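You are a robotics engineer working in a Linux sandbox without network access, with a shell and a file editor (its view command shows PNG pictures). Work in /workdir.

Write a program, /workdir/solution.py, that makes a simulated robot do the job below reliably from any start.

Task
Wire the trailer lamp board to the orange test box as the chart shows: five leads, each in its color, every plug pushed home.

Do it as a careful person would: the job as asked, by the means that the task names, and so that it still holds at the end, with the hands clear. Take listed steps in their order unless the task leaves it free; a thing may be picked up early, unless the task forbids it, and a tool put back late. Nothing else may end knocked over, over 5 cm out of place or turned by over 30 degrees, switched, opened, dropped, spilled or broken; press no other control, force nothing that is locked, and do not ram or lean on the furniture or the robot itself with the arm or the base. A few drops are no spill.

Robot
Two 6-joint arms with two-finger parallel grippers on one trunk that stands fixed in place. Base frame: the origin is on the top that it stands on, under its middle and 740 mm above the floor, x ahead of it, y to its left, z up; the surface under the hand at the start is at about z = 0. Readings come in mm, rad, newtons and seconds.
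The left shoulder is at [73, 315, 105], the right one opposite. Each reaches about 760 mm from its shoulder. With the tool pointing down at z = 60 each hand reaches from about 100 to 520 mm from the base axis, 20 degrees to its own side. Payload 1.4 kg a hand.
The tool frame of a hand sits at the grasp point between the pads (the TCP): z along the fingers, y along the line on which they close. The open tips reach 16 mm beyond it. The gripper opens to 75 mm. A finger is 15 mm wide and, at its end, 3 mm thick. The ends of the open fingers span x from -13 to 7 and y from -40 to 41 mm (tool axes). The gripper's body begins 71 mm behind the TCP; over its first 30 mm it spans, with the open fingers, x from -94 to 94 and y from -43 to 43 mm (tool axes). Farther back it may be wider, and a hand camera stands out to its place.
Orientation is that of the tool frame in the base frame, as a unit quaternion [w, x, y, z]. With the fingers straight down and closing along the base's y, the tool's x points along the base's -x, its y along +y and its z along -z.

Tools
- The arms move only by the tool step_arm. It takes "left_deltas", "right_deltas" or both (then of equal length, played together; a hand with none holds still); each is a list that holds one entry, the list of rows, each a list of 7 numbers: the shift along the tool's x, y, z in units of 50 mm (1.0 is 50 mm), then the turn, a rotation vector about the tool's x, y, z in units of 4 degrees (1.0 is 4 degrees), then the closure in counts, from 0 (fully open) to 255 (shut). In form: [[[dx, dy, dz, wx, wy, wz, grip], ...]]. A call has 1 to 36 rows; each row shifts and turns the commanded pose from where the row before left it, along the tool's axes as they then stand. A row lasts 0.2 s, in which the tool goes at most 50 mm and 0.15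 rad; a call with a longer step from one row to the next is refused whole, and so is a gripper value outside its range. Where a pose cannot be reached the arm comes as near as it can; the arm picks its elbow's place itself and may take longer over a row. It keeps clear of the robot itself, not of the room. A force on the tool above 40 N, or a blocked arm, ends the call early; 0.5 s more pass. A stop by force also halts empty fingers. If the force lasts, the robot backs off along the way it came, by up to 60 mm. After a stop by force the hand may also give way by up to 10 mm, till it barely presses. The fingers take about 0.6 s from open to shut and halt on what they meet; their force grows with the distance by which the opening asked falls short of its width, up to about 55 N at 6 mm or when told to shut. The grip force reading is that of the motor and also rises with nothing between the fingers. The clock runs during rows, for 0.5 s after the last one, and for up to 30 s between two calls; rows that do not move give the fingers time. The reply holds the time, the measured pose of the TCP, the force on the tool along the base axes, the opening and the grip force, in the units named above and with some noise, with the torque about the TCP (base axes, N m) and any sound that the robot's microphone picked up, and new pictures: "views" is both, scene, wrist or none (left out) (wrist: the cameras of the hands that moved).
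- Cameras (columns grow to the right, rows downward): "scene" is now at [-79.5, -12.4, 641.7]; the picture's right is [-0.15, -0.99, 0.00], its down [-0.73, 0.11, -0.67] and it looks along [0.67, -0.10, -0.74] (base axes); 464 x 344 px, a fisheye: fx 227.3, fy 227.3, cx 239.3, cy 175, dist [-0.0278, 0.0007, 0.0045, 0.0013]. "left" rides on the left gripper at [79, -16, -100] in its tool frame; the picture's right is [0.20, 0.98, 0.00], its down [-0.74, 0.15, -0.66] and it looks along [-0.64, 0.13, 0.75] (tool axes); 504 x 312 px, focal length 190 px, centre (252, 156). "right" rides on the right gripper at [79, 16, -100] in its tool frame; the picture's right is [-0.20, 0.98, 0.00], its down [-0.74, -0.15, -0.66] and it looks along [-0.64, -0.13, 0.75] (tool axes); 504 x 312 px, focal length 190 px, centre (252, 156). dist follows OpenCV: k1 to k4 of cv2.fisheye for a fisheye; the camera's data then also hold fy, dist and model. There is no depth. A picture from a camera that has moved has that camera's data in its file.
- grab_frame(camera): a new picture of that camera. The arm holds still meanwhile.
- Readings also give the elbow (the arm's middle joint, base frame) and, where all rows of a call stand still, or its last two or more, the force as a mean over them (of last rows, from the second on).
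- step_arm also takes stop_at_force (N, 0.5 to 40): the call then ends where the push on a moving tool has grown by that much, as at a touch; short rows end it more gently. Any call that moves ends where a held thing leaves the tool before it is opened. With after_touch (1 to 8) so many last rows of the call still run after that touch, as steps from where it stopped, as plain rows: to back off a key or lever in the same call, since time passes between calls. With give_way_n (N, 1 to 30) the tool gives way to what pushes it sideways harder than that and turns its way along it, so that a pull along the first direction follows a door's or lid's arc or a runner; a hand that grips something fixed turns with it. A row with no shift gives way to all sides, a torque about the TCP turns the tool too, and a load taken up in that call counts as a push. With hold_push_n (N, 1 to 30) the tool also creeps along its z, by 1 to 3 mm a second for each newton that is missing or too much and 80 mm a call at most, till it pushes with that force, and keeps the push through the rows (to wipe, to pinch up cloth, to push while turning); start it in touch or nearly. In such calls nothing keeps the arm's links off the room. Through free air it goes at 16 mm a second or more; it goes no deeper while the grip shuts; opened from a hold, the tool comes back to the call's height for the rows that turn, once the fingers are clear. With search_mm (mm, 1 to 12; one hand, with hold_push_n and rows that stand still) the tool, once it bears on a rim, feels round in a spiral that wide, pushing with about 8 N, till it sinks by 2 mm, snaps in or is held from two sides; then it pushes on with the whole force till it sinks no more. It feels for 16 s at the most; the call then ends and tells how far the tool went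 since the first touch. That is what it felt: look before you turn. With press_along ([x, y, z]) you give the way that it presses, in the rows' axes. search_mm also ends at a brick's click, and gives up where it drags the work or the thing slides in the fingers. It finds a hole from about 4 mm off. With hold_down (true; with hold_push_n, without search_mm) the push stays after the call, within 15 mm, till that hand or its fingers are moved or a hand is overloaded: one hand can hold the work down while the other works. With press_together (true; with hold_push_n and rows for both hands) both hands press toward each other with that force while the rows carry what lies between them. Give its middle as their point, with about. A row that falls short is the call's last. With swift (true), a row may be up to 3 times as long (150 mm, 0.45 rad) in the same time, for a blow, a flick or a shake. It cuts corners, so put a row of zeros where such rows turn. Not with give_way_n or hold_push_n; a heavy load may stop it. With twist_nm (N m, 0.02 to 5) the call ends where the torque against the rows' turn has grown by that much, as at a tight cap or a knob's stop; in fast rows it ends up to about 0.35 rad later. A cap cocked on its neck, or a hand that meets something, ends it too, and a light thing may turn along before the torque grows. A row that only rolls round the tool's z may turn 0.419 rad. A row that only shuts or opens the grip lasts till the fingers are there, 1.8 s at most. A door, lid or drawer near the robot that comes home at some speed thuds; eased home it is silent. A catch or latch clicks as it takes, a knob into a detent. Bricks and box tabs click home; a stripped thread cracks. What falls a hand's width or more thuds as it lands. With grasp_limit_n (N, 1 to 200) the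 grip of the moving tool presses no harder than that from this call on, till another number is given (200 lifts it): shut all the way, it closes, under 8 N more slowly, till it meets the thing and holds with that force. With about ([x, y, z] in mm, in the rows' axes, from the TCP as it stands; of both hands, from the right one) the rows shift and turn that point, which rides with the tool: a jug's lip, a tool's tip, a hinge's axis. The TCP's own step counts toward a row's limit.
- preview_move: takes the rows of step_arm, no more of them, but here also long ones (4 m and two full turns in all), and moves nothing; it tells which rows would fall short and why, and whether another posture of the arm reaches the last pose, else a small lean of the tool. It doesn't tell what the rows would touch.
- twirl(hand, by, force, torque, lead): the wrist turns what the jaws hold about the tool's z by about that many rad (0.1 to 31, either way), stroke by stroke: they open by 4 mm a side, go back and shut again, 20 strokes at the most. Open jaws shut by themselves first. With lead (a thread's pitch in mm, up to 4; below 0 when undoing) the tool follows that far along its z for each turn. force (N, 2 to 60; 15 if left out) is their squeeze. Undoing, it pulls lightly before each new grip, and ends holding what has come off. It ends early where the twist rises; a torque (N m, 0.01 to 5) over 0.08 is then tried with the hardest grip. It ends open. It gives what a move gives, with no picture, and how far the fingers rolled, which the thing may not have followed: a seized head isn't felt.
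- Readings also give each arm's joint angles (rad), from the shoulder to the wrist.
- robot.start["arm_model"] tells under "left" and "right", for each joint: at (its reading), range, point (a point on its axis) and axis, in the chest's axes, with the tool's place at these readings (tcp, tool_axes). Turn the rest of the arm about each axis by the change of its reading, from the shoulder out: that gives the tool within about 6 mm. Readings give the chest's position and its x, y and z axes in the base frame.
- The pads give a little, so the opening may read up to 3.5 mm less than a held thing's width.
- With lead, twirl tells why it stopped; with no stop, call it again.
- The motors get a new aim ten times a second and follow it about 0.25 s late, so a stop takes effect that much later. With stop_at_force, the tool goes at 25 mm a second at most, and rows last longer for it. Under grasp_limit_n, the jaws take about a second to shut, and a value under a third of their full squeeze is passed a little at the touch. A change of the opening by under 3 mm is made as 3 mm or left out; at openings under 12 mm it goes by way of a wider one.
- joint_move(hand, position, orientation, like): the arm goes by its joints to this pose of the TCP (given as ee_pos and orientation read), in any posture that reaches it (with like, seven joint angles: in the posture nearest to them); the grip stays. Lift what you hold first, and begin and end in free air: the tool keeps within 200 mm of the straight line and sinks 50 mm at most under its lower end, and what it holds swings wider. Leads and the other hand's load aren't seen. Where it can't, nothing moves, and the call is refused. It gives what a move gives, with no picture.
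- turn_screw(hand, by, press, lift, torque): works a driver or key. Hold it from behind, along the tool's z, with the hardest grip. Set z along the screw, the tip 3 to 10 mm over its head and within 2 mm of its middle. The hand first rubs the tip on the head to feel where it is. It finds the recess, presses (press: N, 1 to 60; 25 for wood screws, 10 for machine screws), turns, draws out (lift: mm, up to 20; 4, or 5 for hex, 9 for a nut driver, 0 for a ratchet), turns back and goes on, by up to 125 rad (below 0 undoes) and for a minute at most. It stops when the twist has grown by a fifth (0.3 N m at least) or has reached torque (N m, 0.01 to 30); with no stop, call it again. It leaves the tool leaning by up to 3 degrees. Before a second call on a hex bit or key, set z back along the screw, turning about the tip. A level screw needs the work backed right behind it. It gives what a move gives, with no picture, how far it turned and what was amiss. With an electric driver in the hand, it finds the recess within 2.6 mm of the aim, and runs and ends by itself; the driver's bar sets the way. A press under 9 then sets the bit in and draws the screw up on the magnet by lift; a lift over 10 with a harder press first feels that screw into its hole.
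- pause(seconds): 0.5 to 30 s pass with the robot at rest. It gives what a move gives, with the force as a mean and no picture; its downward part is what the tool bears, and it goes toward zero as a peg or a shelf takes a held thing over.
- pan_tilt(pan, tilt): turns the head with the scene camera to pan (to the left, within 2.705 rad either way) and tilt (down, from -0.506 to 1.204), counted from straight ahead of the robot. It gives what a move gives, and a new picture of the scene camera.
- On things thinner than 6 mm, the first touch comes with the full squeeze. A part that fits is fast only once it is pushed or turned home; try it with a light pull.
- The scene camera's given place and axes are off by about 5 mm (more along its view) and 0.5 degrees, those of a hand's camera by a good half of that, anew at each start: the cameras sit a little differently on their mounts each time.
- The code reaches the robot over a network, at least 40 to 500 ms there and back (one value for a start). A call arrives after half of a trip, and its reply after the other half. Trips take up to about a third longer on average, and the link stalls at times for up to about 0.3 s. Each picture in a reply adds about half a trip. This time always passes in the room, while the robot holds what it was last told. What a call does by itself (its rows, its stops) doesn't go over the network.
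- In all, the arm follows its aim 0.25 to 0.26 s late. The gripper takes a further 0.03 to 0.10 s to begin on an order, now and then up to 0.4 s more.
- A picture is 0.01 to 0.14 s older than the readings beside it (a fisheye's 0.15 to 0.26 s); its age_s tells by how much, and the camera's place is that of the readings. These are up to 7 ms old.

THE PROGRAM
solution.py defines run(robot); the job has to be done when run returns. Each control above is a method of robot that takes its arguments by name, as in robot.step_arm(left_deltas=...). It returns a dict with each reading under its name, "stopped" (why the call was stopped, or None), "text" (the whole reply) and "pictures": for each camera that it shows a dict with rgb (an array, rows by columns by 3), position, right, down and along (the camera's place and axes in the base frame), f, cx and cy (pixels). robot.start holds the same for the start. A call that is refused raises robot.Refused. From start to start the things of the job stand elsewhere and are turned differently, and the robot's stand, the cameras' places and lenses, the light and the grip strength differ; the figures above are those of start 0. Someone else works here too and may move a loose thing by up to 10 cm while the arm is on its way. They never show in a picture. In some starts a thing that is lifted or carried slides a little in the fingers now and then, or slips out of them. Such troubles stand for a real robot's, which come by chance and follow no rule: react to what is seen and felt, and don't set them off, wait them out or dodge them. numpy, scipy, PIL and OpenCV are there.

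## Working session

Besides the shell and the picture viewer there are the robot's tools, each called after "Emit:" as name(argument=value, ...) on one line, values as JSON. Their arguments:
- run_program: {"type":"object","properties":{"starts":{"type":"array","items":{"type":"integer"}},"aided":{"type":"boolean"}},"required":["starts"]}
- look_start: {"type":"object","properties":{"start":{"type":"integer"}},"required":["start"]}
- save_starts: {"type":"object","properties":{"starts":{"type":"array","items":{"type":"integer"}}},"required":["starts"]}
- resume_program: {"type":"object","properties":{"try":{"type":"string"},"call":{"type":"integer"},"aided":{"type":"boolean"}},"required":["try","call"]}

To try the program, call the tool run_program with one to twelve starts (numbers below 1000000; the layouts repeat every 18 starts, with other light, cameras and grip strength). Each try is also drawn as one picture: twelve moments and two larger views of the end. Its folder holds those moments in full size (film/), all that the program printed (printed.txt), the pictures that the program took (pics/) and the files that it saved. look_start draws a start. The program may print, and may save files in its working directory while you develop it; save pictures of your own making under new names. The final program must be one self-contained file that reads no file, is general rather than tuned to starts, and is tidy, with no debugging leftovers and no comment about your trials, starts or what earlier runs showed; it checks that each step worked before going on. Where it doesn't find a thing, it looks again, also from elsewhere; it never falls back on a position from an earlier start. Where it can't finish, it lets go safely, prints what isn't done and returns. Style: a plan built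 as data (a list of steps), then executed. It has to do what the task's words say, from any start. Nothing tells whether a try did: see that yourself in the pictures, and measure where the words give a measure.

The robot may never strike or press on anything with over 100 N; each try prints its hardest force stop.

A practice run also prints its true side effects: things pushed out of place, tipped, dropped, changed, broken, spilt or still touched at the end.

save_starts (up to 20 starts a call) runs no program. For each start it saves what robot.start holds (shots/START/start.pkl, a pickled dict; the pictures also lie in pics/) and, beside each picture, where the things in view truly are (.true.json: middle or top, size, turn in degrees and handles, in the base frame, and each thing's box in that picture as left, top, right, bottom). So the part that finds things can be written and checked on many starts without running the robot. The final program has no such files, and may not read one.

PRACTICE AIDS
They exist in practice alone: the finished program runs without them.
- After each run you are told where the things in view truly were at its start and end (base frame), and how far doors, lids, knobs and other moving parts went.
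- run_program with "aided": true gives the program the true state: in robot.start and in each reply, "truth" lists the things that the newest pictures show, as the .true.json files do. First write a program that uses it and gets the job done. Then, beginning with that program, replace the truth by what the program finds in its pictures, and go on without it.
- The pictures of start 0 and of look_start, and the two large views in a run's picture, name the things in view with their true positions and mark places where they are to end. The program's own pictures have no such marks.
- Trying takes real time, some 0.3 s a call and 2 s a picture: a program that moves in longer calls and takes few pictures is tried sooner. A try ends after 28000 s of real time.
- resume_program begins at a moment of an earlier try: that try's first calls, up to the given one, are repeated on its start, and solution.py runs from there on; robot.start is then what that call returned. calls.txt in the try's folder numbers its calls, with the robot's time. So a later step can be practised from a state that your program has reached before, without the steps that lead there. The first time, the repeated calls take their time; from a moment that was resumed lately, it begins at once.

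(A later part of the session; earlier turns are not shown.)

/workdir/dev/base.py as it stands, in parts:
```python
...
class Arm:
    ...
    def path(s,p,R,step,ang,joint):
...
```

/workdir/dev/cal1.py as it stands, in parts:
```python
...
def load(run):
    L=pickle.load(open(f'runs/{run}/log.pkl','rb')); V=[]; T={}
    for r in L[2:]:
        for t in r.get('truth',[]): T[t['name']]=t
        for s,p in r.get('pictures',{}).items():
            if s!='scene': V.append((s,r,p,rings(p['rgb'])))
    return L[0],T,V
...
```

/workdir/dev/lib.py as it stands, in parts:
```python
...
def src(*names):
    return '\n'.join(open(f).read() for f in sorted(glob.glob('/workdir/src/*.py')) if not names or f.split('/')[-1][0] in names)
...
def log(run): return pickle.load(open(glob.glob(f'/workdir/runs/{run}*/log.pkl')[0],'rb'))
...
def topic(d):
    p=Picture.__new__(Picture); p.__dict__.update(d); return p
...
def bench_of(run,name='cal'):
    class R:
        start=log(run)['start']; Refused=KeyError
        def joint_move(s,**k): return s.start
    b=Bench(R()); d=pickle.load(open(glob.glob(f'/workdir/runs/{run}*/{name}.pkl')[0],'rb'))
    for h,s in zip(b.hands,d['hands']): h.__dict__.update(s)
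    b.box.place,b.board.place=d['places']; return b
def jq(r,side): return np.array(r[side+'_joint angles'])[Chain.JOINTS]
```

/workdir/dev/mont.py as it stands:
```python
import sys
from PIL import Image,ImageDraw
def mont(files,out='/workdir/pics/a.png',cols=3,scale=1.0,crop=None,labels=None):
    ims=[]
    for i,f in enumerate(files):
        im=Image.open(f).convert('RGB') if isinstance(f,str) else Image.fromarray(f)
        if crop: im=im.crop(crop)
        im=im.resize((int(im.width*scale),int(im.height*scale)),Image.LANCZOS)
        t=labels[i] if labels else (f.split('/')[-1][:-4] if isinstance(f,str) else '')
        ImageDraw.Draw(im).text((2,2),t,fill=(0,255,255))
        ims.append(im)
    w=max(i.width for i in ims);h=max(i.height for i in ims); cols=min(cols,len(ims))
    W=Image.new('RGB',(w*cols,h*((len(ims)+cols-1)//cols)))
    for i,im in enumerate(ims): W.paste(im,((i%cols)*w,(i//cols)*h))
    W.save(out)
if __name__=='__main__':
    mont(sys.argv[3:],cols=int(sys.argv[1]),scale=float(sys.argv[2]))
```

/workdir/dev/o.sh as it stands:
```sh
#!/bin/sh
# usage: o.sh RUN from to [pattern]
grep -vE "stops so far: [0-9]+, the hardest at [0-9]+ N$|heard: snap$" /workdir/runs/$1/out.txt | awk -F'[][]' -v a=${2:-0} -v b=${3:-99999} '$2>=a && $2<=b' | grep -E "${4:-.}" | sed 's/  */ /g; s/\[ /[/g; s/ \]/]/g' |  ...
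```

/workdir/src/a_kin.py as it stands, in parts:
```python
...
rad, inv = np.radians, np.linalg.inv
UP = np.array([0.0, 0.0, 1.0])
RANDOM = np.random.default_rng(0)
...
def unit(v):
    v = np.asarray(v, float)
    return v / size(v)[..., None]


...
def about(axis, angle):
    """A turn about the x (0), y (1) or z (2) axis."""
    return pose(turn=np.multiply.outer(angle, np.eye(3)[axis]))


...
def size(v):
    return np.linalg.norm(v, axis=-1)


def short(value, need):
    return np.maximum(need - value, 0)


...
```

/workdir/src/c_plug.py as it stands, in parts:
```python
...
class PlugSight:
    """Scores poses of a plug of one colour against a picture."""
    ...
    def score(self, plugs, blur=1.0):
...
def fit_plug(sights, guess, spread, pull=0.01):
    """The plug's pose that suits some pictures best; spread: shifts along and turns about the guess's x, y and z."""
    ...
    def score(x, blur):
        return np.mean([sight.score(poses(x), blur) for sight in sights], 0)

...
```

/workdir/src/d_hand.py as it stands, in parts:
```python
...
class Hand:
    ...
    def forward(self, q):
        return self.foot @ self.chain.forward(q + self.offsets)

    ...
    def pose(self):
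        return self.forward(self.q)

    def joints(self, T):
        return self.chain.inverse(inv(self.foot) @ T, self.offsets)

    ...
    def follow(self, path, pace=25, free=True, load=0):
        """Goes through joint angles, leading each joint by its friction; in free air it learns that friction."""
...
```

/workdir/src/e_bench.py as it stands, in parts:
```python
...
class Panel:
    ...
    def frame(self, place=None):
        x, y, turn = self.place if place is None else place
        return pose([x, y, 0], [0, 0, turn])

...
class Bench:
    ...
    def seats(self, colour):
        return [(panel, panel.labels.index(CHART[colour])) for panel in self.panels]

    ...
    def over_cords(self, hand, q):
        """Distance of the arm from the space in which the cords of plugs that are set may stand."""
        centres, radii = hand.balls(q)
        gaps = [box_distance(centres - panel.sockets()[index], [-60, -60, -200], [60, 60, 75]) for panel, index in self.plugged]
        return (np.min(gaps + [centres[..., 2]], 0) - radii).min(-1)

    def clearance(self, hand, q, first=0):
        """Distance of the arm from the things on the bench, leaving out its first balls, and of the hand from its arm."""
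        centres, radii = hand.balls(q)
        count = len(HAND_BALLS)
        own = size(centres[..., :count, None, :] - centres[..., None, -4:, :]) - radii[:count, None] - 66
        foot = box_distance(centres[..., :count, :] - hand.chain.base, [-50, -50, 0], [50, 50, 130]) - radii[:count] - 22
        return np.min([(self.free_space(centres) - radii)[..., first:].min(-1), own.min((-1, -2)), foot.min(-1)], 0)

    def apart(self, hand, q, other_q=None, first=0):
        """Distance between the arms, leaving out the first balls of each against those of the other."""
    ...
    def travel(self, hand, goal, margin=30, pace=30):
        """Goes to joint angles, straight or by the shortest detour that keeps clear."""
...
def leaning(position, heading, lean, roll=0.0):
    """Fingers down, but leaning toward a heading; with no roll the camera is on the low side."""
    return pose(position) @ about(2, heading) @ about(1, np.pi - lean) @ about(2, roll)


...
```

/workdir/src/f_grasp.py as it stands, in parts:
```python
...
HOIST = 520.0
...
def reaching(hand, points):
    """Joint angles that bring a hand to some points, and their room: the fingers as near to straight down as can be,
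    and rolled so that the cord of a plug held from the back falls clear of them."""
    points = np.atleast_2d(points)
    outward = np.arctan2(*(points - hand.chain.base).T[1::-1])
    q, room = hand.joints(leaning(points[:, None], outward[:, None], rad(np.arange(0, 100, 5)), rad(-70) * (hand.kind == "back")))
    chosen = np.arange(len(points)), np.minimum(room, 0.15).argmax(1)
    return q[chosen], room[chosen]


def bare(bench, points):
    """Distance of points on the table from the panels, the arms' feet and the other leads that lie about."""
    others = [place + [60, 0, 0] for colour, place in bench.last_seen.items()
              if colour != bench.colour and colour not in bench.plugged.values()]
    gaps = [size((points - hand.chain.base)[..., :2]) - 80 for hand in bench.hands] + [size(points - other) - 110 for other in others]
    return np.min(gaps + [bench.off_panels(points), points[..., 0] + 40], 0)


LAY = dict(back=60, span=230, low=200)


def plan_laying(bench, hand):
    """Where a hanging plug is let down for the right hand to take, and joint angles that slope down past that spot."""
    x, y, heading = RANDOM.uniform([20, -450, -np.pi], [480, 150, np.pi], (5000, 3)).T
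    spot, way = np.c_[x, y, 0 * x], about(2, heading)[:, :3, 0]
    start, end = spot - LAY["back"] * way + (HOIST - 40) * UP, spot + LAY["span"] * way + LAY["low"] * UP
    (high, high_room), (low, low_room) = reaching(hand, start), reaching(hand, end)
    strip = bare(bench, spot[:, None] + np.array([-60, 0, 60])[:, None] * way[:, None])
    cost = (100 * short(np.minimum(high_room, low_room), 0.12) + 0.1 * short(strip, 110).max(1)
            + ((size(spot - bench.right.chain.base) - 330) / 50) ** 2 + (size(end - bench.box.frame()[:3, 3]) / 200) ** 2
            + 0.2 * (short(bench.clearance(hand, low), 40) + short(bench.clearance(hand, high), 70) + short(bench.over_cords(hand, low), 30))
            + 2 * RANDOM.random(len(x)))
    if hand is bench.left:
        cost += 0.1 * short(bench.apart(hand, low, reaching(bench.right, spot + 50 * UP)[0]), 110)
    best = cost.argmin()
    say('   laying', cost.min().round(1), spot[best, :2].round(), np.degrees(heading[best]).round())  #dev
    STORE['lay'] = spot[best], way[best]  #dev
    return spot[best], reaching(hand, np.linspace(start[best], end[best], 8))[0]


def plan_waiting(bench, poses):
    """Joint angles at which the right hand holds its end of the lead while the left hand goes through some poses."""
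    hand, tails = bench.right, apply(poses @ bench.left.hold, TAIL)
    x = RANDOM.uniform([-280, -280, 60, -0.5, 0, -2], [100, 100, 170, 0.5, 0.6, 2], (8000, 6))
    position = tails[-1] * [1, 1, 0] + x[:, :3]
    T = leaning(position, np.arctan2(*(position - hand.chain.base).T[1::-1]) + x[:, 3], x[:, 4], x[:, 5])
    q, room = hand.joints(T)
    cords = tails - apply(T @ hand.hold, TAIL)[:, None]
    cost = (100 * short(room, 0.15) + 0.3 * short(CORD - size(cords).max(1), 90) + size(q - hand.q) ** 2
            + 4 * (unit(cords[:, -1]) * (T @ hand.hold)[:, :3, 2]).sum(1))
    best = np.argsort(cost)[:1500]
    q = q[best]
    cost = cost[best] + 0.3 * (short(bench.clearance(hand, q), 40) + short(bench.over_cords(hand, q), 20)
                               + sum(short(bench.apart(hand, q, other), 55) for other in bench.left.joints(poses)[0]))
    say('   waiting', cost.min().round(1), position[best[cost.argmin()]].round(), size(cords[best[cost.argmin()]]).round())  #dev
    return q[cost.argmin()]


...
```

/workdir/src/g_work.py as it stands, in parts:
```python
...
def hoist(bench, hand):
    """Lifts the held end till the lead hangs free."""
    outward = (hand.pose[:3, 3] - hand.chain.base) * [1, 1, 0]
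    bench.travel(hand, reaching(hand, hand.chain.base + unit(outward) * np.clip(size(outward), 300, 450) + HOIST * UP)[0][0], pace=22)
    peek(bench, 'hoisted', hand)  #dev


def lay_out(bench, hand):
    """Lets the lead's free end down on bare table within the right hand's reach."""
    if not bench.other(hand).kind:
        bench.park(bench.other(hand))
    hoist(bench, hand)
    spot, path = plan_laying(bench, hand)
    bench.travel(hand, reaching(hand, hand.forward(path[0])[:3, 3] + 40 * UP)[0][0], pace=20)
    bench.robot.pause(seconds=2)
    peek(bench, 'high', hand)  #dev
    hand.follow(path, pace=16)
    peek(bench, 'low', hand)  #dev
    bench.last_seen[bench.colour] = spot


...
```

Emit:
run_program(starts=[7,9,11,16], aided=true)

```text
start 7: the program ran to its end; ended at 713 s after 261 calls; force stops 0; side effects: none; picture: runs/025_start7/film.png
truly, at the start (base frame, mm): white test lead middle [333.0, 531.0, 6.0]; white bullet plug middle [207.0, 506.0, 6.0], turned -80.0 degrees; brown test lead middle [507.0, -360.0, 2.0]; brown bullet plug middle [386.0, -317.0, 7.0], turned 77.0 degrees; brown bullet plug middle [379.0, -348.0, 6.0], turned 77.0 degrees; yellow test lead middle [405.0, 557.0, 2.0]; yellow bullet plug middle [288.0, 504.0, 7.0], turned 107.0 degrees; green test lead middle [432.0, -492.0, 1.0]; green bullet plug middle [315.0, -441.0, 6.0], turned 73.0 degrees; green bullet plug middle [306.0, -472.0, 6.0], turned 73.0 degrees; blue test lead middle [491.0, 468.0, 2.0]; blue bullet plug middle [364.0, 454.0, 7.0], turned 103.0 degrees; blue bullet plug middle [371.0, 423.0, 7.0], turned 103.0 degrees; trailer lamp board middle [360.0, 40.0, 46.0], turned -90.0 degrees; wiring chart middle [550.0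, 35.0, 133.0], turned -88.0 degrees; five way test box middle [220.0, 40.0, 24.0], turned -90.0 degrees
truly, at the end (base frame, mm): white test lead middle [229.0, 474.0, 3.0]; white bullet plug middle [131.0, 589.0, 7.0], turned -22.0 degrees; white bullet plug middle [255.0, 258.0, 7.0], turned -174.0 degrees; brown test lead middle [507.0, -360.0, 2.0]; brown bullet plug middle [379.0, -348.0, 7.0], turned 78.0 degrees; yellow test lead middle [405.0, 559.0, 2.0]; yellow bullet plug middle [279.0, 537.0, 7.0], turned 107.0 degrees; yellow bullet plug middle [286.0, 510.0, 7.0], turned 107.0 degrees; green test lead middle [331.0, 648.0, 0.0]; green bullet plug middle [314.0, 551.0, 15.0], turned -61.0 degrees; blue test lead middle [491.0, 466.0, 2.0]; blue bullet plug middle [364.0, 454.0, 7.0], turned 103.0 degrees; blue bullet plug middle [372.0, 422.0, 7.0], turned 98.0 degrees; five way test box middle [220.0, 40.0, 24.0], turned -90.0 degrees

start 9: the program ran to its end; ended at 767 s after 259 calls; force stops 0; side effects: none; picture: runs/025_start9/film.png
truly, at the start (base frame, mm): white test lead middle [399.0, 651.0, 2.0]; white bullet plug middle [305.0, 608.0, 7.0], turned 84.0 degrees; brown test lead middle [629.0, -215.0, 2.0]; brown bullet plug middle [502.0, -219.0, 7.0], turned 99.0 degrees; brown bullet plug middle [507.0, -251.0, 6.0], turned 99.0 degrees; yellow test lead middle [524.0, 613.0, 2.0]; yellow bullet plug middle [397.0, 627.0, 7.0], turned 91.0 degrees; yellow bullet plug middle [397.0, 595.0, 6.0], turned 91.0 degrees; green test lead middle [443.0, -316.0, 2.0]; green bullet plug middle [322.0, -362.0, 7.0], turned 124.0 degrees; green bullet plug middle [340.0, -389.0, 6.0], turned 124.0 degrees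; blue test lead middle [473.0, 423.0, 2.0]; blue bullet plug middle [357.0, 476.0, 7.0], turned 73.0 degrees; blue bullet plug middle [347.0, 446.0, 7.0], turned 73.0 degrees; trailer lamp board middle [419.0, 141.0, 46.0], turned -91.0 degrees; wiring chart middle [600.0, 109.0, 133.0], turned -89.0 degrees
truly, at the end (base frame, mm): white test lead middle [203.0, 467.0, 6.0]; white bullet plug middle [135.0, 591.0, 9.0], turned -13.0 degrees; white bullet plug middle [327.0, 314.0, 7.0], turned 70.0 degrees; brown test lead middle [629.0, -215.0, 2.0]; yellow test lead middle [525.0, 613.0, 2.0]; yellow bullet plug middle [399.0, 621.0, 7.0], turned 96.0 degrees; yellow bullet plug middle [397.0, 595.0, 7.0], turned 91.0 degrees; green test lead middle [203.0, 527.0, 4.0]; blue test lead middle [473.0, 423.0, 2.0]; blue bullet plug middle [357.0, 476.0, 7.0], turned 73.0 degrees; blue bullet plug middle [347.0, 446.0, 7.0], turned 73.0 degrees; five way test box middle [270.0, 140.0, 24.0], turned -90.0 degrees; trailer lamp board middle [419.0, 141.0, 46.0], turned -91.0 degrees

start 11: the program ran to its end; ended at 724 s after 247 calls; force stops 0; side effects: tw green b is still touched; picture: runs/025_start11/film.png
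truly, at the start (base frame, mm): white test lead middle [463.0, 633.0, 2.0]; white bullet plug middle [337.0, 656.0, 7.0], turned 87.0 degrees; brown test lead middle [412.0, -237.0, 2.0]; brown bullet plug middle [288.0, -266.0, 7.0], turned 111.0 degrees; brown bullet plug middle [299.0, -296.0, 7.0], turned 111.0 degrees; yellow test lead middle [405.0, 475.0, 2.0]; yellow bullet plug middle [293.0, 447.0, 7.0], turned 87.0 degrees; yellow bullet plug middle [291.0, 415.0, 7.0], turned 87.0 degrees; green test lead middle [376.0, -441.0, 2.0]; green bullet plug middle [260.0, -387.0, 7.0], turned 72.0 degrees; blue test lead middle [514.0, 431.0, 2.0]; blue bullet plug middle [386.0, 442.0, 7.0], turned 92.0 degrees; blue bullet plug middle [388.0, 410.0, 7.0], turned 92.0 degrees; trailer lamp board middle [413.0, 98.0, 46.0], turned -90.0 degrees; five way test box middle [270.0, 90.0, 24.0], turned -90.0 degrees; wiring chart middle [594.0, 103.0, 133.0], turned -91.0 degrees
truly, at the end (base frame, mm): white test lead middle [463.0, 633.0, 2.0]; white bullet plug middle [337.0, 656.0, 7.0], turned 87.0 degrees; white bullet plug middle [336.0, 624.0, 6.0], turned 87.0 degrees; brown test lead middle [412.0, -237.0, 2.0]; brown bullet plug middle [288.0, -266.0, 7.0], turned 111.0 degrees; brown bullet plug middle [299.0, -296.0, 7.0], turned 111.0 degrees; yellow test lead middle [405.0, 475.0, 2.0]; green test lead middle [372.0, -446.0, 18.0]; green bullet plug middle [261.0, -386.0, 7.0], turned 72.0 degrees; green bullet plug middle [248.0, -420.0, 59.0], turned 71.0 degrees; blue test lead middle [514.0, 431.0, 2.0]; five way test box middle [270.0, 90.0, 24.0], turned -90.0 degrees; trailer lamp board middle [413.0, 98.0, 46.0], turned -90.0 degrees

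start 16: the program ran to its end; ended at 739 s after 275 calls; force stops 0; side effects: none; picture: runs/025_start16/film.png
truly, at the start (base frame, mm): white test lead middle [388.0, 790.0, 2.0]; brown test lead middle [562.0, -188.0, 3.0]; brown bullet plug middle [464.0, -106.0, 7.0], turned 57.0 degrees; brown bullet plug middle [446.0, -134.0, 7.0], turned 57.0 degrees; yellow test lead middle [592.0, 573.0, 2.0]; yellow bullet plug middle [467.0, 602.0, 7.0], turned 85.0 degrees; yellow bullet plug middle [464.0, 570.0, 7.0], turned 85.0 degrees; green test lead middle [406.0, -176.0, 2.0]; green bullet plug middle [278.0, -178.0, 7.0], turned 98.0 degrees; green bullet plug middle [283.0, -210.0, 7.0], turned 98.0 degrees; blue test lead middle [365.0, 608.0, 2.0]; trailer lamp board middle [410.0, 240.0, 46.0], turned -90.0 degrees; five way test box middle [270.0, 240.0, 24.0], turned -90.0 degrees; wiring chart middle [592.0, 206.0, 133.0], turned -90.0 degrees
truly, at the end (base frame, mm): white test lead middle [388.0, 790.0, 2.0]; white bullet plug middle [275.0, 731.0, 7.0], turned 125.0 degrees; white bullet plug middle [293.0, 705.0, 7.0], turned 125.0 degrees; brown test lead middle [563.0, -185.0, 2.0]; yellow test lead middle [592.0, 573.0, 2.0]; green test lead middle [152.0, 476.0, 13.0]; green bullet plug middle [186.0, 603.0, 8.0], turned 5.0 degrees; green bullet plug middle [246.0, 296.0, 59.0], turned 33.0 degrees; blue test lead middle [258.0, 478.0, 5.0]; blue bullet plug middle [326.0, 273.0, 7.0], turned 12.0 degrees; blue bullet plug middle [140.0, 574.0, 9.0], turned 63.0 degrees; five way test box middle [270.0, 240.0, 24.0], turned -90.0 degrees; trailer lamp board middle [410.0, 240.0, 46.0], turned -90.0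 degrees; wiring chart middle [592.0, 206.0, 133.0], turned -90.0 degrees
```

```bash
cd /workdir; for s in 7 9 11 16; do echo == $s; W=140 dev/o.sh 025_start$s 0 9999 "LAID|TROUBLE|robot:|laying" | sed 's/^\[[0-9]*\] //' | awk '/laying/{printf "%s ",$0; next} {print}' | sed 's/laying//; s/LAID//' | head -18; done
```

```text
== 7
 14.0 [324. -88.] 117.0  back (60, 230, 200) [(25, -51, 46.0, 90, 170)]
 13.9 [269. -123.] 90.0 robot: step_arm stopped in row 27 (left hand): the arm was blocked; the commanded pose is now the measured one
TROUBLE the left arm was stopped: stopped in row 27 (left hand): the arm was blocked; the commanded pose is now the measured one
 15.4 [385. -185.] 121.0 robot: step_arm stopped in row 14 (left hand): the arm was blocked; the commanded pose is now the measured one
TROUBLE the left arm was stopped: stopped in row 14 (left hand): the arm was blocked; the commanded pose is now the measured one
 14.0 [282. -149.] 95.0 robot: step_arm stopped in row 29 (left hand): the arm was blocked; the commanded pose is now the measured one
TROUBLE the left arm was stopped: stopped in row 29 (left hand): the arm was blocked; the commanded pose is now the measured one
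 14.1 [291. -53.] 109.0 robot: step_arm stopped in row 36 (left hand): the arm was blocked; the commanded pose is now the measured one
TROUBLE the left arm was stopped: stopped in row 36 (left hand): the arm was blocked; the commanded pose is now the measured one
 13.7 [275. -48.] 100.0 robot: step_arm stopped in row 36 (left hand): the arm was blocked; the commanded pose is now the measured one
TROUBLE the left arm was stopped: stopped in row 36 (left hand): the arm was blocked; the commanded pose is now the measured one
 16.3 [336. -119.] 107.0 robot: step_arm stopped in row 34 (left hand): the arm was blocked; the commanded pose is now the measured one
TROUBLE the left arm was stopped: stopped in row 34 (left hand): the arm was blocked; the commanded pose is now the measured one
 12.8 [273. -93.] 96.0 robot: step_arm stopped in row 36 (left hand): the arm was blocked; the commanded pose is now the measured one
TROUBLE the left arm was stopped: stopped in row 36 (left hand): the arm was blocked; the commanded pose is now the measured one
 17.8 [291. -165.] 129.0 robot: step_arm heard: thud, thud
 sleeve (60, 230, 200) [(-69, -14, 7.0, 90, -174)]
 19.7 [252. -92.] 86.0  sleeve (150, 230, 200) [(-71, -14, 7.0, 87, 164)]
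== 9
 5.1 [281. -174.] 104.0  back (60, 230, 200) [(30, 29, 7.0, 90, 164)]
 9.0 [162. -70.] 115.0  back (150, 230, 200) [(-26, 26, 7.0, 90, 163)]
 6.8 [342. -208.] 109.0  back (0, 180, 240) [(52, 64, 7.0, 90, 142)]
 5.5 [275. -160.] 114.0 robot: step_arm stopped in row 25 (left hand): the arm was blocked; the commanded pose is now the measured one
TROUBLE the left arm was stopped: stopped in row 25 (left hand): the arm was blocked; the commanded pose is now the measured one
 5.4 [275. -174.] 92.0 robot: step_arm stopped in row 19 (left hand): the arm was blocked; the commanded pose is now the measured one
TROUBLE the left arm was stopped: stopped in row 19 (left hand): the arm was blocked; the commanded pose is now the measured one
robot: step_arm stopped in row 7 (left hand): the arm was blocked; the commanded pose is now the measured one
TROUBLE the left arm was stopped: stopped in row 7 (left hand): the arm was blocked; the commanded pose is now the measured one
 6.1 [325. -206.] 115.0 robot: step_arm left hand out of reach, approached as far as the arm can: row 2 (row 2: joint 3 at its end (1 is at the shoulder); sho
TROUBLE the left arm was stopped: out of reach
 5.4 [276. -138.] 117.0 robot: step_arm stopped in row 25 (left hand): the arm was blocked; the commanded pose is now the measured one
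TROUBLE the left arm was stopped: stopped in row 25 (left hand): the arm was blocked; the commanded pose is now the measured one
 12.6 [254. -115.] 65.0  sleeve (60, 230, 200) [(40, -150, 7.0, 90, 11)]
 12.9 [260. -104.] 69.0  sleeve (150, 230, 200) [(25, 45, 7.0, 90, -62)]
 15.2 [175. -107.] 102.0  sleeve (0, 180, 240) [(-34, 25, 7.0, 90, -45)]
 10.2 [224. -128.] 70.0  sleeve (100, 280, 150) [(39, 12, 7.0, 90, -44)]
 13.8 [267. -92.] 80.0  sleeve (60, 230, 200) [(9, -72, 8.0, 95, -24)]
== 11
 10.8 [290. -170.] 138.0  None (60, 230, 200) [(-124, 180, 7.0, 90, -156), (-136, 214, 55.0, 90, -157)]
 16.9 [315. -74.] 73.0  None (150, 230, 200) [(-314, -41, 7.0, 90, -91), (-351, -39, 56.0, 89, -92)]
 13.5 [279. -203.] 129.0  None (0, 180, 240) [(-130, 131, 7.0, 90, -147), (-149, 163, 57.0, 89, -148)]
 13.6 [284. -115.] 76.0  None (100, 280, 150) [(-269, -45, 7.0, 90, -94), (-306, -42, 57.0, 89, -95)]
 11.3 [278. -164.] 122.0  None (60, 230, 200) [(-180, 131, 7.0, 90, -140), (-203, 160, 58.0, 89, -141)]
 17.2 [314. -73.] 70.0  None (150, 230, 200) [(-312, -57, 7.0, 90, -88), (-349, -57, 58.0, 89, -89)]
 12.2 [296. -194.] 135.0  None (0, 180, 240) [(-110, 161, 7.0, 90, -153), (-126, 195, 58.0, 89, -154)]
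 11.5 [257. -158.] 67.0  None (100, 280, 150) [(-209, -91, 7.0, 90, -85), (-246, -93, 58.0, 89, -86)]
 18.3 [362. -39.] 123.0  None (60, 230, 200) [(595, -360, 7.0, 90, -126), (569, -342, 6.0, 90, -126)]
 19.6 [233. -17.] 72.0  None (150, 230, 200) [(672, 111, 7.0, 90, -75), (641, 102, 6.0, 90, -75)]
 16.6 [122. 46.] 37.0  None (0, 180, 240) [(539, 358, 7.0, 90, -40), (519, 333, 6.0, 90, -40)]
 15.7 [243. 7.] 57.0  None (100, 280, 150) [(598, 270, 7.0, 90, -60), (570, 254, 6.0, 90, -60)]
 16.8 [172. -44.] 68.0  None (60, 230, 200) [(711, 110, 7.0, 90, -71), (681, 99, 6.0, 90, -71)]
 19.0 [324. -41.] 151.0  None (150, 230, 200) [(324, -617, 7.0, 90, -154), (310, -588, 6.0, 90, -154)]
 17.7 [126. 33.] 19.0  None (0, 180, 240) [(403, 520, 7.0, 90, -22), (391, 490, 6.0, 90, -22)]
 15.5 [232. 13.] 63.0  None (100, 280, 150) [(621, 198, 7.0, 90, -66), (592, 185, 6.0, 90, -66)]
== 16
 3.0 [242. -56.] 99.0  back (60, 230, 200) [(41, -35, 10.0, 73, 42)]
 3.9 [228. -53.] 112.0  back (150, 230, 200) [(-14, -53, 9.0, 79, 33)]
 7.3 [263. -79.] 109.0  back (0, 180, 240) [(62, -51, 8.0, 80, 41)]
 2.9 [248. -88.] 89.0  back (100, 280, 150) [(19, -78, 7.0, 90, 169)]
 4.3 [274. -40.] 118.0  back (60, 230, 200) [(29, -28, 10.0, 72, 35)]
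 4.1 [290. -84.] 113.0  back (150, 230, 200) [(-7, -52, 8.0, 82, 47)]
 7.7 [280. -63.] 105.0  back (0, 180, 240) [(92, -52, 12.0, 65, 80)]
 3.0 [232. -70.] 103.0  back (100, 280, 150) [(-10, -56, 9.0, 74, 130)]
 19.2 [213. 47.] 63.0  sleeve (60, 230, 200) [(-56, -10, 7.0, 90, 178)]
 21.6 [235. -13.] 67.0  sleeve (150, 230, 200) [(-86, -41, 7.0, 90, -4)]
 15.9 [131. 29.] 38.0  sleeve (0, 180, 240) [(45, -32, 7.0, 90, 178)]
 14.2 [204. 24.] 57.0  sleeve (100, 280, 150) [(-57, -73, 7.0, 90, -164)]
 17.7 [210. 29.] 52.0  sleeve (60, 230, 200) [(-13, -42, 7.0, 85, -170)]
 21.4 [390. -21.] 96.0  sleeve (150, 230, 200) [(39, -63, 6.0, 90, 84)]
 16.9 [137. 45.] 37.0  sleeve (0, 180, 240) [(95, -42, 10.0, 70, -39)]
 13.8 [198. 7.] 63.0  sleeve (100, 280, 150) [(-32, -42, 7.0, 90, -172)]
```

```bash
cd /workdir && W=190 dev/o.sh 025_start11 60 130 | grep -vE "LAID|laying|peek" | head -50
```

```text
[64] survey {'white': (0.86, [338.0, 661.0]), 'yellow': (0.65, [291.0, 416.0]), 'blue': (0.81, [388.0, 411.0]), 'green': (0.68, [248.0, -424.0])}
[66] found green views 1 costs [9.2 10.8 12.2 18.8]
[66] pick green right sleeve [236.2 -418.9 6.5] [-1. 0.3] angle 90.0 tilt 0.0
[69] seen 0.84 [-0. 0.7 0.2]
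[71] seen 0.8 [-0. 0.4 0.4]
[72] crowd [0.9 0.8 1. 1.] [-0. -0. 0.]
[74] settle [1.5 1.] 
[75] down rise 3.8 miss [1.3 -0.1 -2.5]
[76] closed 11.8
```

```bash
cd /workdir && python - <<'EOF'
exec(open('/workdir/dev/lib.py').read()); exec(src())
L=log('025_start9')['log']; b=bench_of('025_start9')
for n,r in enumerate(L):
    if 'blocked' in r['text']:
        for k in (n-1,n):
            if 'left_joint angles' in L[k]: print(k+1,L[k]['call'],np.degrees(jq(L[k],'left')).round(),np.round(L[k]['left_ee_pos']),L[k]['left_ft_force'],L[k]['time_s'])
h=b.left; h.kind='back'
P=np.linspace([290,-230,480],[225,50,200],8)
q,room=reaching(h,P); print(np.degrees(q).round(),room, np.degrees(np.arccos(-h.forward(q)[:,2,2])))
EOF
```

```text
131 step_arm [57. 43.  6. 88. 83. 63.] [ 276. -143.  322.] [4.2, -8.5, 8.7] 378.3
132 step_arm [55. 59. 12. 85. 80. 41.] [ 316. -158.  148.] [1.8, -1.6, 4.2] 384.6
139 step_arm [54. 41.  6. 88. 82. 61.] [ 292. -125.  335.] [5.1, -8.8, 14.1] 408.0
140 step_arm [42. 54. 13. 84. 80. 47.] [407. -92. 194.] [1.4, 0.0, 2.7] 413.1
141 joint_move [42. 55. 15. 85. 80. 47.] [406. -91. 172.] [-1.6, 0.4, -1.4] 414.1
142 step_arm [41. 53. 12. 84. 80. 54.] [411. -95. 212.] [1.5, -1.6, 2.0] 416.3
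156 step_arm [56. 40.  6. 88. 82. 63.] [ 280. -130.  343.] [5.5, -8.4, 10.2] 453.0
157 step_arm [54. 57. 12. 86. 80. 40.] [ 321. -151.  171.] [2.1, -2.8, 3.6] 459.2
235 step_arm [63. 38.  4. 88. 89. -3.] [ 267. -107.  349.] [3.1, -6.4, 6.3] 692.5
236 step_arm [35. 52. 14. 85. 90. -1.] [472.   8. 197.] [0.5, 0.5, 0.5] 697.5
243 step_arm [62. 41.  6. 88. 89. -3.] [ 282. -118.  312.] [1.0, -2.6, 5.4] 719.9
[[60. 28. 37. 27. 82. 68.]
 [59. 24. 37. 46. 82. 66.]
 [57. 16. 50. 52. 82. 65.]
 [56. 18. 44. 71. 83. 63.]
 [54. 13. 55. 76. 84. 62.]
 [52.  3. 73. 72. 84. 61.]
 [50.  1. 81. 76. 85. 60.]
 [47. -1. 90. 79. 86. 59.]] [0.21 0.21 0.43 0.29 0.21 0.29 0.21 0.15] [90. 75. 65. 50. 40. 35. 25. 15.]
```

```bash
cd /workdir && W=150 dev/o.sh 025_start16 0 140 "peek" | head -9;  W=150 dev/o.sh 025_start9 0 120 "peek" | head -7; python - <<'EOF'
exec(open('/workdir/dev/lib.py').read()); exec(src())
import cv2
ims=[];lab=[]
for run,idx in (('025_start16',(2,3,6,12)),('025_start9',(2,3,6,9))):
    P=log(run)['peeks']
    for i in idx:
        n,t,im=P[i]; ims.append(cv2.resize(im[20:300,110:390],None,fx=1.4,fy=1.4,interpolation=cv2.INTER_CUBIC)); lab.append(f'{run[-2:]} {n} {t}')
mont(ims,cols=4,labels=lab)
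EOF
```

```text
[84] peek hoisted [312. -138. 521.] lean 80.0 [([332, -133, 540], 35), ([393, -113, 172], 3)]
[98] peek hoisted [230. 54. 521.] lean 75.0 [([233, 42, 515], 67), ([351, 37, 161], 10)]
[101] peek high [253. -118. 509.] lean 83.0 [([254, -132, 502], 74), ([287, -127, 134], 6)]
[104] peek low [205. 172. 199.] lean 20.0 [([209, 166, 189], 26), ([270, -9, 10], 73)]
[108] peek hoisted [284. 102. 521.] lean 75.0 [([288, 91, 516], 67), ([323, 81, 152], 9)]
[111] peek high [283. -196. 509.] lean 93.0 [([283, -212, 504], 83), ([332, -177, 131], 5)]
[114] peek low [142. 161. 201.] lean 25.0 [([144, 156, 190], 29), ([282, -47, 9], 79)]
[118] peek hoisted [210. 42. 518.] lean 75.0 [([211, 31, 513], 67), ([262, 57, 144], 2)]
[121] peek high [263. -80. 519.] lean 79.0 [([265, -93, 513], 71), ([317, -81, 144], 3)]
[79] peek hoisted [339. -404. 522.] lean 80.0 [([323, -384, 44], 1), ([334, -409, 497], 176)]
[97] peek hoisted [224. -15. 519.] lean 75.0 [([242, -19, 155], 4), ([217, -22, 515], 68)]
[100] peek high [256. -156. 298.] lean 40.0 [([280, -117, 11], 67), ([250, -162, 289], 36)]
[103] peek low [225. 49. 197.] lean 14.0 [([245, -152, 7], 90), ([217, 46, 190], 23)]
[107] peek hoisted [222. 51. 520.] lean 75.0 [([241, 81, 159], 7), ([216, 45, 517], 68)]
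[110] peek high [228. -211. 506.] lean 93.0 [([246, -199, 141], 8), ([220, -221, 501], 84)]
[113] peek low [63. 141. 196.] lean 30.0 [([156, -122, 7], 90), ([55, 135, 190], 31)]
```

View /workdir/pics/a.png

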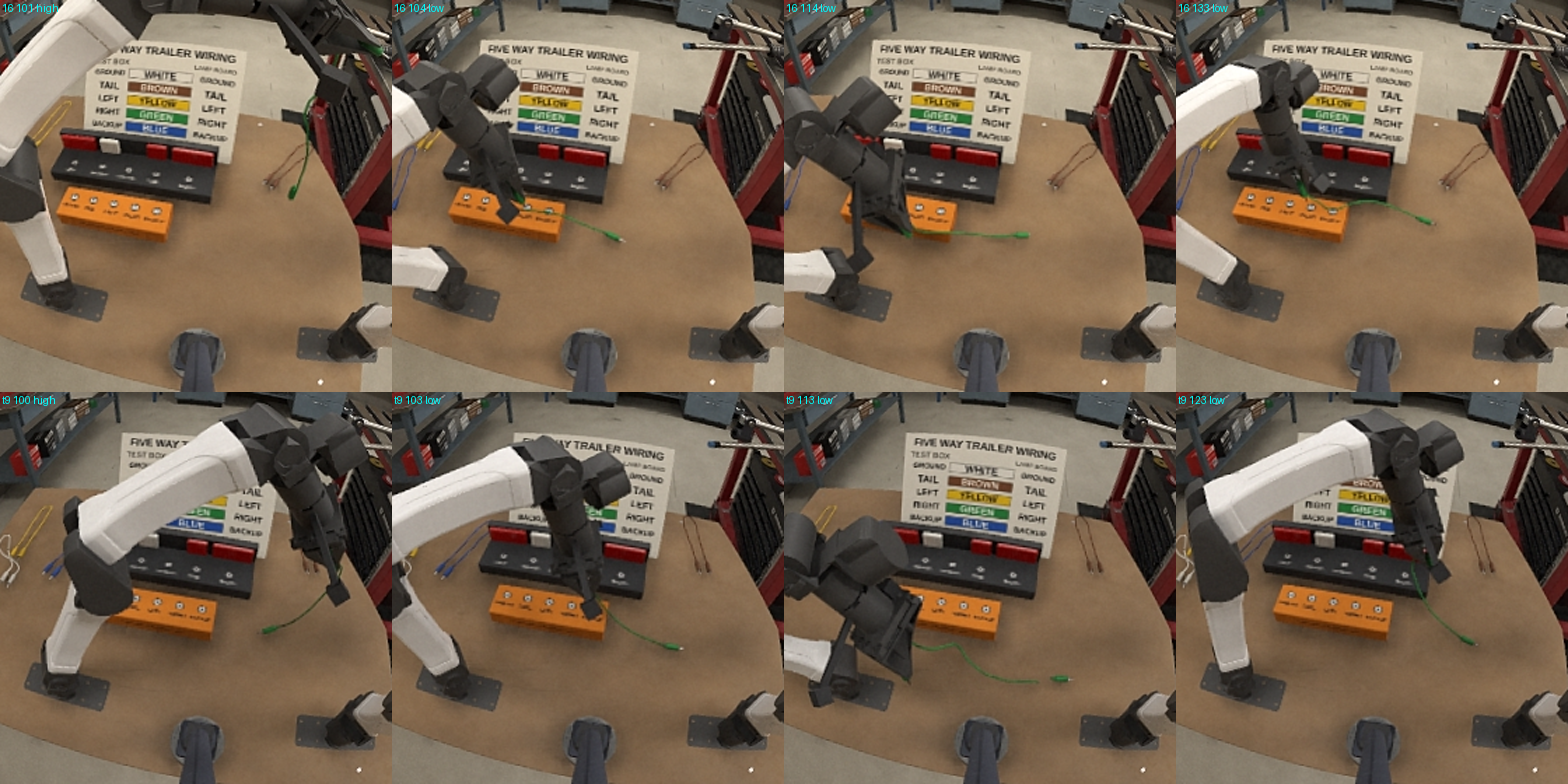

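```bash
cd /workdir && cat > dev/ed.py <<'EOF'
def edit(p,*pairs):
    p='/workdir/'+p; s=open(p).read()
    for a,b in pairs:
        assert s.count(a)==1,(p,a,s.count(a))
        s=s.replace(a,b)
    open(p,'w').write(s)
def swap(p,first,nxt,text):
    p='/workdir/'+p; s=open(p).read(); a=s.index(first); b=s.index(nxt,a+1) if nxt else len(s)
    open(p,'w').write(s[:a]+text+s[b:])
EOF
python - <<'EOF'
exec(open('/workdir/dev/ed.py').read())
edit('src/f_grasp.py',
("""    chosen = np.arange(len(points)), np.minimum""","""    room = np.minimum(room, q[..., 2] - 0.45)
    chosen = np.arange(len(points)), np.minimum"""),
("[size(points - other) - 110 for","[size(points - other) - 70 for"))
swap('src/f_grasp.py','LAY = dict','def plan_waiting','''def plan_laying(bench, hand):
    """Where a hanging plug is let down for the right hand to take, and joint angles that slope down past that spot."""
    x, y, heading, height = RANDOM.uniform([20, -450, -np.pi, 100], [480, 150, np.pi, 200], (6000, 4)).T
    spot, way = np.c_[x, y, 0 * x], about(2, heading)[:, :3, 0]
    start, end = spot - 50 * way + HOIST * UP, spot + 250 * way + height[:, None] * UP
    (high, high_room), (low, low_room) = reaching(hand, start), reaching(hand, end)
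    strip = bare(bench, spot[:, None] + np.array([-70, 0, 40])[:, None] * way[:, None])
    cost = (100 * short(np.minimum(high_room, low_room), 0.12) + 0.15 * short(strip, 110).max(1) + 0.04 * height
            + ((size(spot - bench.right.chain.base) - 330) / 50) ** 2 + (size(end - bench.box.frame()[:3, 3]) / 250) ** 2
            + 0.2 * (short(bench.clearance(hand, low), 35) + short(bench.clearance(hand, high), 60) + short(bench.over_cords(hand, low), 20))
            + RANDOM.random(len(x)))
    if hand is bench.left:
        cost += 0.1 * short(bench.apart(hand, low, reaching(bench.right, spot + 50 * UP)[0]), 100)
    best = cost.argmin()
    say('   laying', cost.min().round(1), spot[best, :2].round(), np.degrees(heading[best]).round(), end[best].round(), strip[best].min().round())  #dev
    return spot[best], reaching(hand, np.linspace(start[best], end[best], 9))[0]


''')
edit('src/g_work.py',("reaching(hand, hand.forward(path[0])[:3, 3] + 40 * UP)[0][0], pace=20","path[0], pace=20"),("hand.follow(path, pace=16)","hand.follow(path[1:], pace=16)"))
EOF
cat > dev/t7.py <<'EOF'
import time
exec(open('/workdir/dev/lib.py').read()); exec(src())
def say(*a): print(*a)
for run in ('025_start7','025_start11','025_start9','025_start16'):
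    b=bench_of(run); d=pickle.load(open(f'/workdir/runs/{run}/cal.pkl','rb')); b.last_seen=d['last_seen']; print(run,b.box.place,{k:v[:2].round() for k,v in b.last_seen.items() if v[1]<0})
    b.right.q=b.right.joints(leaning(b.right.chain.base+[170,-150,190],-rad(42),rad(25)))[0]
    for colour,kind,done in (('green','back',[]),('blue','sleeve',['green','brown']),('white','back',['green','brown','blue','yellow'])):
        b.colour=colour; b.left.kind=kind; b.plugged={s:c for c in done for s in b.seats(c)}
        t=time.time(); spot,path=plan_laying(b,b.left)
        print('       elbow',np.degrees(path[:,2]).round().min(),'room',b.left.joints(b.left.forward(path))[1].min().round(2),round(time.time()-t,1))
EOF
python dev/t7.py
```

```text
025_start7 [223.39  39.77   0.  ] {'brown': array([ 374., -350.]), 'green': array([ 309., -444.])}
   laying 19.4 [274. -85.] 90.0 [273. 165. 106.] 21.0
       elbow 34.0 room 0.16 1.3
   laying 25.9 [250. -46.] 80.0 [295. 200. 106.] 0.0
       elbow 43.0 room 0.15 1.4
   laying 22.6 [294. -49.] 109.0 [214. 188. 125.] 0.0
       elbow 39.0 room 0.15 1.6
025_start11 [279.97  87.47  -0.  ] {'green': array([ 248., -424.])}
   laying 13.2 [ 259. -176.] 85.0 [283.  73. 143.] 92.0
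       elbow 32.0 room 0.13 1.2
   laying 21.3 [ 284. -121.] 71.0 [365. 115. 168.] 41.0
       elbow 37.0 room 0.16 1.3
   laying 16.1 [ 233. -175.] 96.0 [209.  73. 174.] 93.0
       elbow 37.0 room 0.15 1.8
025_start9 [289.83 141.29   0.  ] {'brown': array([ 516., -251.]), 'green': array([ 332., -362.])}
   laying 10.4 [ 287. -150.] 103.0 [232.  94. 169.] 99.0
       elbow 38.0 room 0.17 1.1
   laying 14.4 [ 288. -107.] 135.0 [111.  70. 119.] 88.0
       elbow 34.0 room 0.16 1.5
   laying 10.5 [ 285. -131.] 119.0 [165.  89. 118.] 103.0
       elbow 47.0 room 0.18 1.6
025_start16 [278.82 244.31   0.01] {'green': array([ 284., -207.]), 'brown': array([ 465., -105.])}
   laying 5.2 [ 340. -138.] 91.0 [337. 112. 113.] 115.0
       elbow 33.0 room 0.15 1.3
   laying 11.0 [235. -52.] 58.0 [367. 161. 155.] 109.0
       elbow 40.0 room 0.16 1.5
   laying 7.9 [279. -86.] 108.0 [204. 152. 163.] 118.0
       elbow 42.0 room 0.15 1.6
```

```bash
cd /workdir && python - <<'EOF'
exec(open('/workdir/dev/lib.py').read()); exec(src())
b=bench_of('025_start7'); h=b.left
for kind in ('sleeve','back'):
  h.kind=kind
  for z in (520,460,420,380,300,200,100):
    r=np.arange(300,760,10); P=h.chain.base+np.c_[r*0.4,-r*0.9165,0*r+z]; q,room=reaching(h,P); ok=room>=0.12
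    print(kind,z,r[ok].min(),r[ok].max(),np.degrees(np.arccos(-h.forward(q[ok][-1])[2,2])).round(),end=' | ')
  print()
EOF
```

```text
sleeve 520 300 520 95.0 | sleeve 460 300 600 95.0 | sleeve 420 300 640 95.0 | sleeve 380 300 670 95.0 | sleeve 300 300 720 95.0 | sleeve 200 300 750 90.0 | sleeve 100 300 750 80.0 | 
back 520 300 560 95.0 | back 460 300 630 95.0 | back 420 300 660 95.0 | back 380 300 690 95.0 | back 300 300 730 95.0 | back 200 300 750 85.0 | back 100 300 750 75.0 | 
```

```bash
cd /workdir && python - <<'EOF'
exec(open('/workdir/dev/ed.py').read())
edit('src/f_grasp.py',
("spot - 50 * way + HOIST * UP","spot - 20 * way + 410 * UP"),
("short(bench.clearance(hand, high), 60)","short(bench.clearance(hand, high), 50)"),
("reaching(hand, np.linspace(start[best], end[best], 9))[0]","reaching(hand, np.linspace(start[best], end[best], 8))[0]"),
("""def bare(bench""","""def aloft(hand, place):
    \"\"\"Joint angles with which a lead hangs free of the bench, as near over a place as the arm reaches.\"\"\"
    outward = (place - hand.chain.base) * [1, 1, 0]
    return reaching(hand, hand.chain.base + unit(outward) * np.clip(size(outward), 300, 480) + HOIST * UP)[0][0]


def bare(bench"""))
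edit('src/g_work.py',
("""    outward = (hand.pose[:3, 3] - hand.chain.base) * [1, 1, 0]
    bench.travel(hand, reaching(hand, hand.chain.base + unit(outward) * np.clip(size(outward), 300, 450) + HOIST * UP)[0][0], pace=22)
""","""    bench.travel(hand, aloft(hand, hand.pose[:3, 3]), pace=22)
"""),
("path[0], pace=20","aloft(hand, spot), pace=20"),("hand.follow(path[1:], pace=16)","hand.follow(path, pace=16)"))
EOF
python dev/t7.py
```

```text
025_start7 [223.39  39.77   0.  ] {'brown': array([ 374., -350.]), 'green': array([ 309., -444.])}
   laying 14.7 [ 265. -317.] 94.0 [249. -68. 153.] 99.0
       elbow 35.0 room 0.19 1.4
   laying 16.0 [ 278. -298.] 70.0 [363. -63. 157.] 91.0
       elbow 34.0 room 0.16 1.4
   laying 14.5 [ 277. -309.] 94.0 [259. -60. 174.] 101.0
       elbow 38.0 room 0.15 1.1
025_start11 [279.97  87.47  -0.  ] {'green': array([ 248., -424.])}
   laying 7.0 [ 371. -267.] 121.0 [243. -52. 138.] 118.0
       elbow 34.0 room 0.16 0.8
   laying 9.9 [ 326. -256.] 75.0 [391. -15. 147.] 105.0
       elbow 42.0 room 0.26 1.0
   laying 10.0 [ 347. -268.] 76.0 [407. -25. 195.] 115.0
       elbow 40.0 room 0.22 1.2
025_start9 [289.83 141.29   0.  ] {'brown': array([ 516., -251.]), 'green': array([ 332., -362.])}
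   laying 5.6 [ 359. -243.] 85.0 [379.   6. 100.] 137.0
       elbow 42.0 room 0.18 0.7
   laying 7.3 [ 367. -250.] 105.0 [303.  -9. 151.] 146.0
       elbow 33.0 room 0.14 1.2
   laying 7.5 [ 358. -251.] 124.0 [218. -44. 154.] 155.0
       elbow 36.0 room 0.16 1.2
025_start16 [278.82 244.31   0.01] {'green': array([ 284., -207.]), 'brown': array([ 465., -105.])}
   laying 5.2 [ 340. -138.] 91.0 [337. 112. 113.] 115.0
       elbow 43.0 room 0.17 0.9
   laying 7.5 [ 375. -250.] 84.0 [400.  -1. 146.] 228.0
       elbow 36.0 room 0.16 1.0
   laying 6.8 [ 383. -249.] 102.0 [330.  -5. 118.] 245.0
       elbow 35.0 room 0.19 1.7
```

```bash
cd /workdir && cat > dev/t8.py <<'EOF'
import re
exec(open('/workdir/dev/lib.py').read()); exec(src())
for run in sys.argv[1:]:
    L=log(run); b=bench_of(run); saves=sorted(int(f.split('/s')[-1][:-4]) for f in glob.glob(f'/workdir/runs/{run}/s[0-9]*.pkl'))
    good=bad=emp=0
    for n in L['notes']:
        if n['tag'] not in('hover','after') : continue
        s=[k for k in saves if k<=n['n']][-1]; pl={(p,i) for p,i,c in pickle.load(open(f'/workdir/runs/{run}/s{s}.pkl','rb'))['plugged']}
        p=topic(n['pic'])
        for k,panel in enumerate(b.panels):
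            seen=panel.seen(p,8); emp+=5-sum(a==k for a,_ in pl)
            for i in seen:
                if (k,i) in pl: bad+=1; print('  false',run,n['n'],k,i)
                else: good+=1
    print(run,'empty seen',good,'of',emp,'false',bad)
EOF
python dev/t8.py 024_start0 024_start1 024_start2 024_start4 024_start5
```

```text
024_start0 empty seen 123 of 226 false 0
024_start1 empty seen 118 of 220 false 0
024_start2 empty seen 111 of 220 false 0
024_start4 empty seen 131 of 235 false 0
024_start5 empty seen 109 of 222 false 0
```

```bash
cd /workdir && cat > dev/t9.py <<'EOF'
import re
exec(open('/workdir/dev/lib.py').read()); exec(src())
for run in sys.argv[1:]:
    L=log(run); b=bench_of(run); txt=open(f'/workdir/runs/{run}/out.txt').read(); steps=[(int(m[0]),m[1]) for m in re.findall(r'\[(\d+)\] STEP (\w+) ',txt)]
    N=L['notes']; out=[]
    for i,n in enumerate(N):
        if n['tag']=='hover' and N[i-1]['tag']!='hover':
            c=[s for s in steps if s[0]<=n['n']][-1][1]; s=PlugSight(topic(n['pic']),c,b.left.table); g=n['plugs'][0]
            p,sc=fit_plug([s],g,(3,0.4,3,0.01,0.02,0)); w,ws=fit_plug([s],g,(8,0.4,8,0.01,0.03,0))
            ray=unit(g[:3,3]-s.picture.camera[:3,3]); up=np.cross(g[:3,1],ray)
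            out.append('%s %.2f>%.2f(%.1f) %.2f(%.1f)'%(c[:2],s.score(g[None])[0],sc,(p-g)[:3,3]@up,ws,(w-g)[:3,3]@up))
    print(run[-1],' | '.join(out))
EOF
python dev/t9.py 024_start0 024_start1 024_start2 024_start4
```

```text
0 br 0.05>0.13(0.8) 0.13(0.7) | br 0.07>0.16(1.4) 0.16(1.4) | gr 0.12>0.13(-0.0) 0.13(-0.0) | gr 0.07>0.09(-0.4) 0.20(16.2) | wh 0.04>0.05(-0.0) 0.05(-0.1) | wh 0.05>0.07(0.2) 0.13(-8.3) | ye 0.11>0.11(0.2) 0.12(0.2) | ye 0.09>0.09(0.1) 0.09(0.1) | bl 0.13>0.14(0.3) 0.17(0.5) | bl 0.13>0.13(0.3) 0.15(0.5) | bl 0.06>0.08(0.1) 0.17(-0.5)
1 gr 0.11>0.12(-0.3) 0.12(-0.3) | gr 0.13>0.14(0.2) 0.14(0.4) | br 0.09>0.12(0.6) 0.14(7.0) | br 0.14>0.17(0.4) 0.17(0.4) | wh 0.00>0.00(0.1) 0.00(0.1) | wh 0.03>0.04(0.5) 0.10(-11.4) | ye 0.10>0.10(2.5) 0.10(0.2) | ye 0.09>0.11(0.5) 0.11(0.5) | bl 0.11>0.12(0.4) 0.13(0.4) | bl 0.13>0.15(0.1) 0.17(0.3)
2 gr 0.15>0.16(0.0) 0.16(0.1) | gr 0.23>0.25(-0.1) 0.27(-0.0) | br 0.11>0.12(3.6) 0.19(0.5) | br 0.21>0.26(0.5) 0.26(0.5) | wh 0.03>0.04(1.6) 0.04(1.3) | wh 0.03>0.04(-2.6) 0.16(-13.1) | ye 0.09>0.11(0.6) 0.16(8.4) | ye 0.09>0.10(0.2) 0.10(0.2) | bl 0.17>0.18(0.2) 0.21(0.5) | bl 0.12>0.15(0.7) 0.16(0.7)
4 br 0.08>0.23(2.1) 0.20(8.3) | br 0.06>0.16(0.7) 0.15(0.8) | gr 0.16>0.17(0.0) 0.16(0.0) | gr 0.09>0.09(0.1) 0.10(0.1) | wh 0.00>0.04(3.8) 0.04(4.8) | wh 0.06>0.07(0.3) 0.11(-8.1) | wh 0.04>0.04(-0.1) 0.05(-4.5) | ye 0.11>0.14(2.7) 0.16(10.0) | ye 0.10>0.12(0.5) 0.12(0.5) | bl 0.18>0.20(0.3) 0.26(13.6) | bl 0.22>0.22(0.1) 0.23(0.1)
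```

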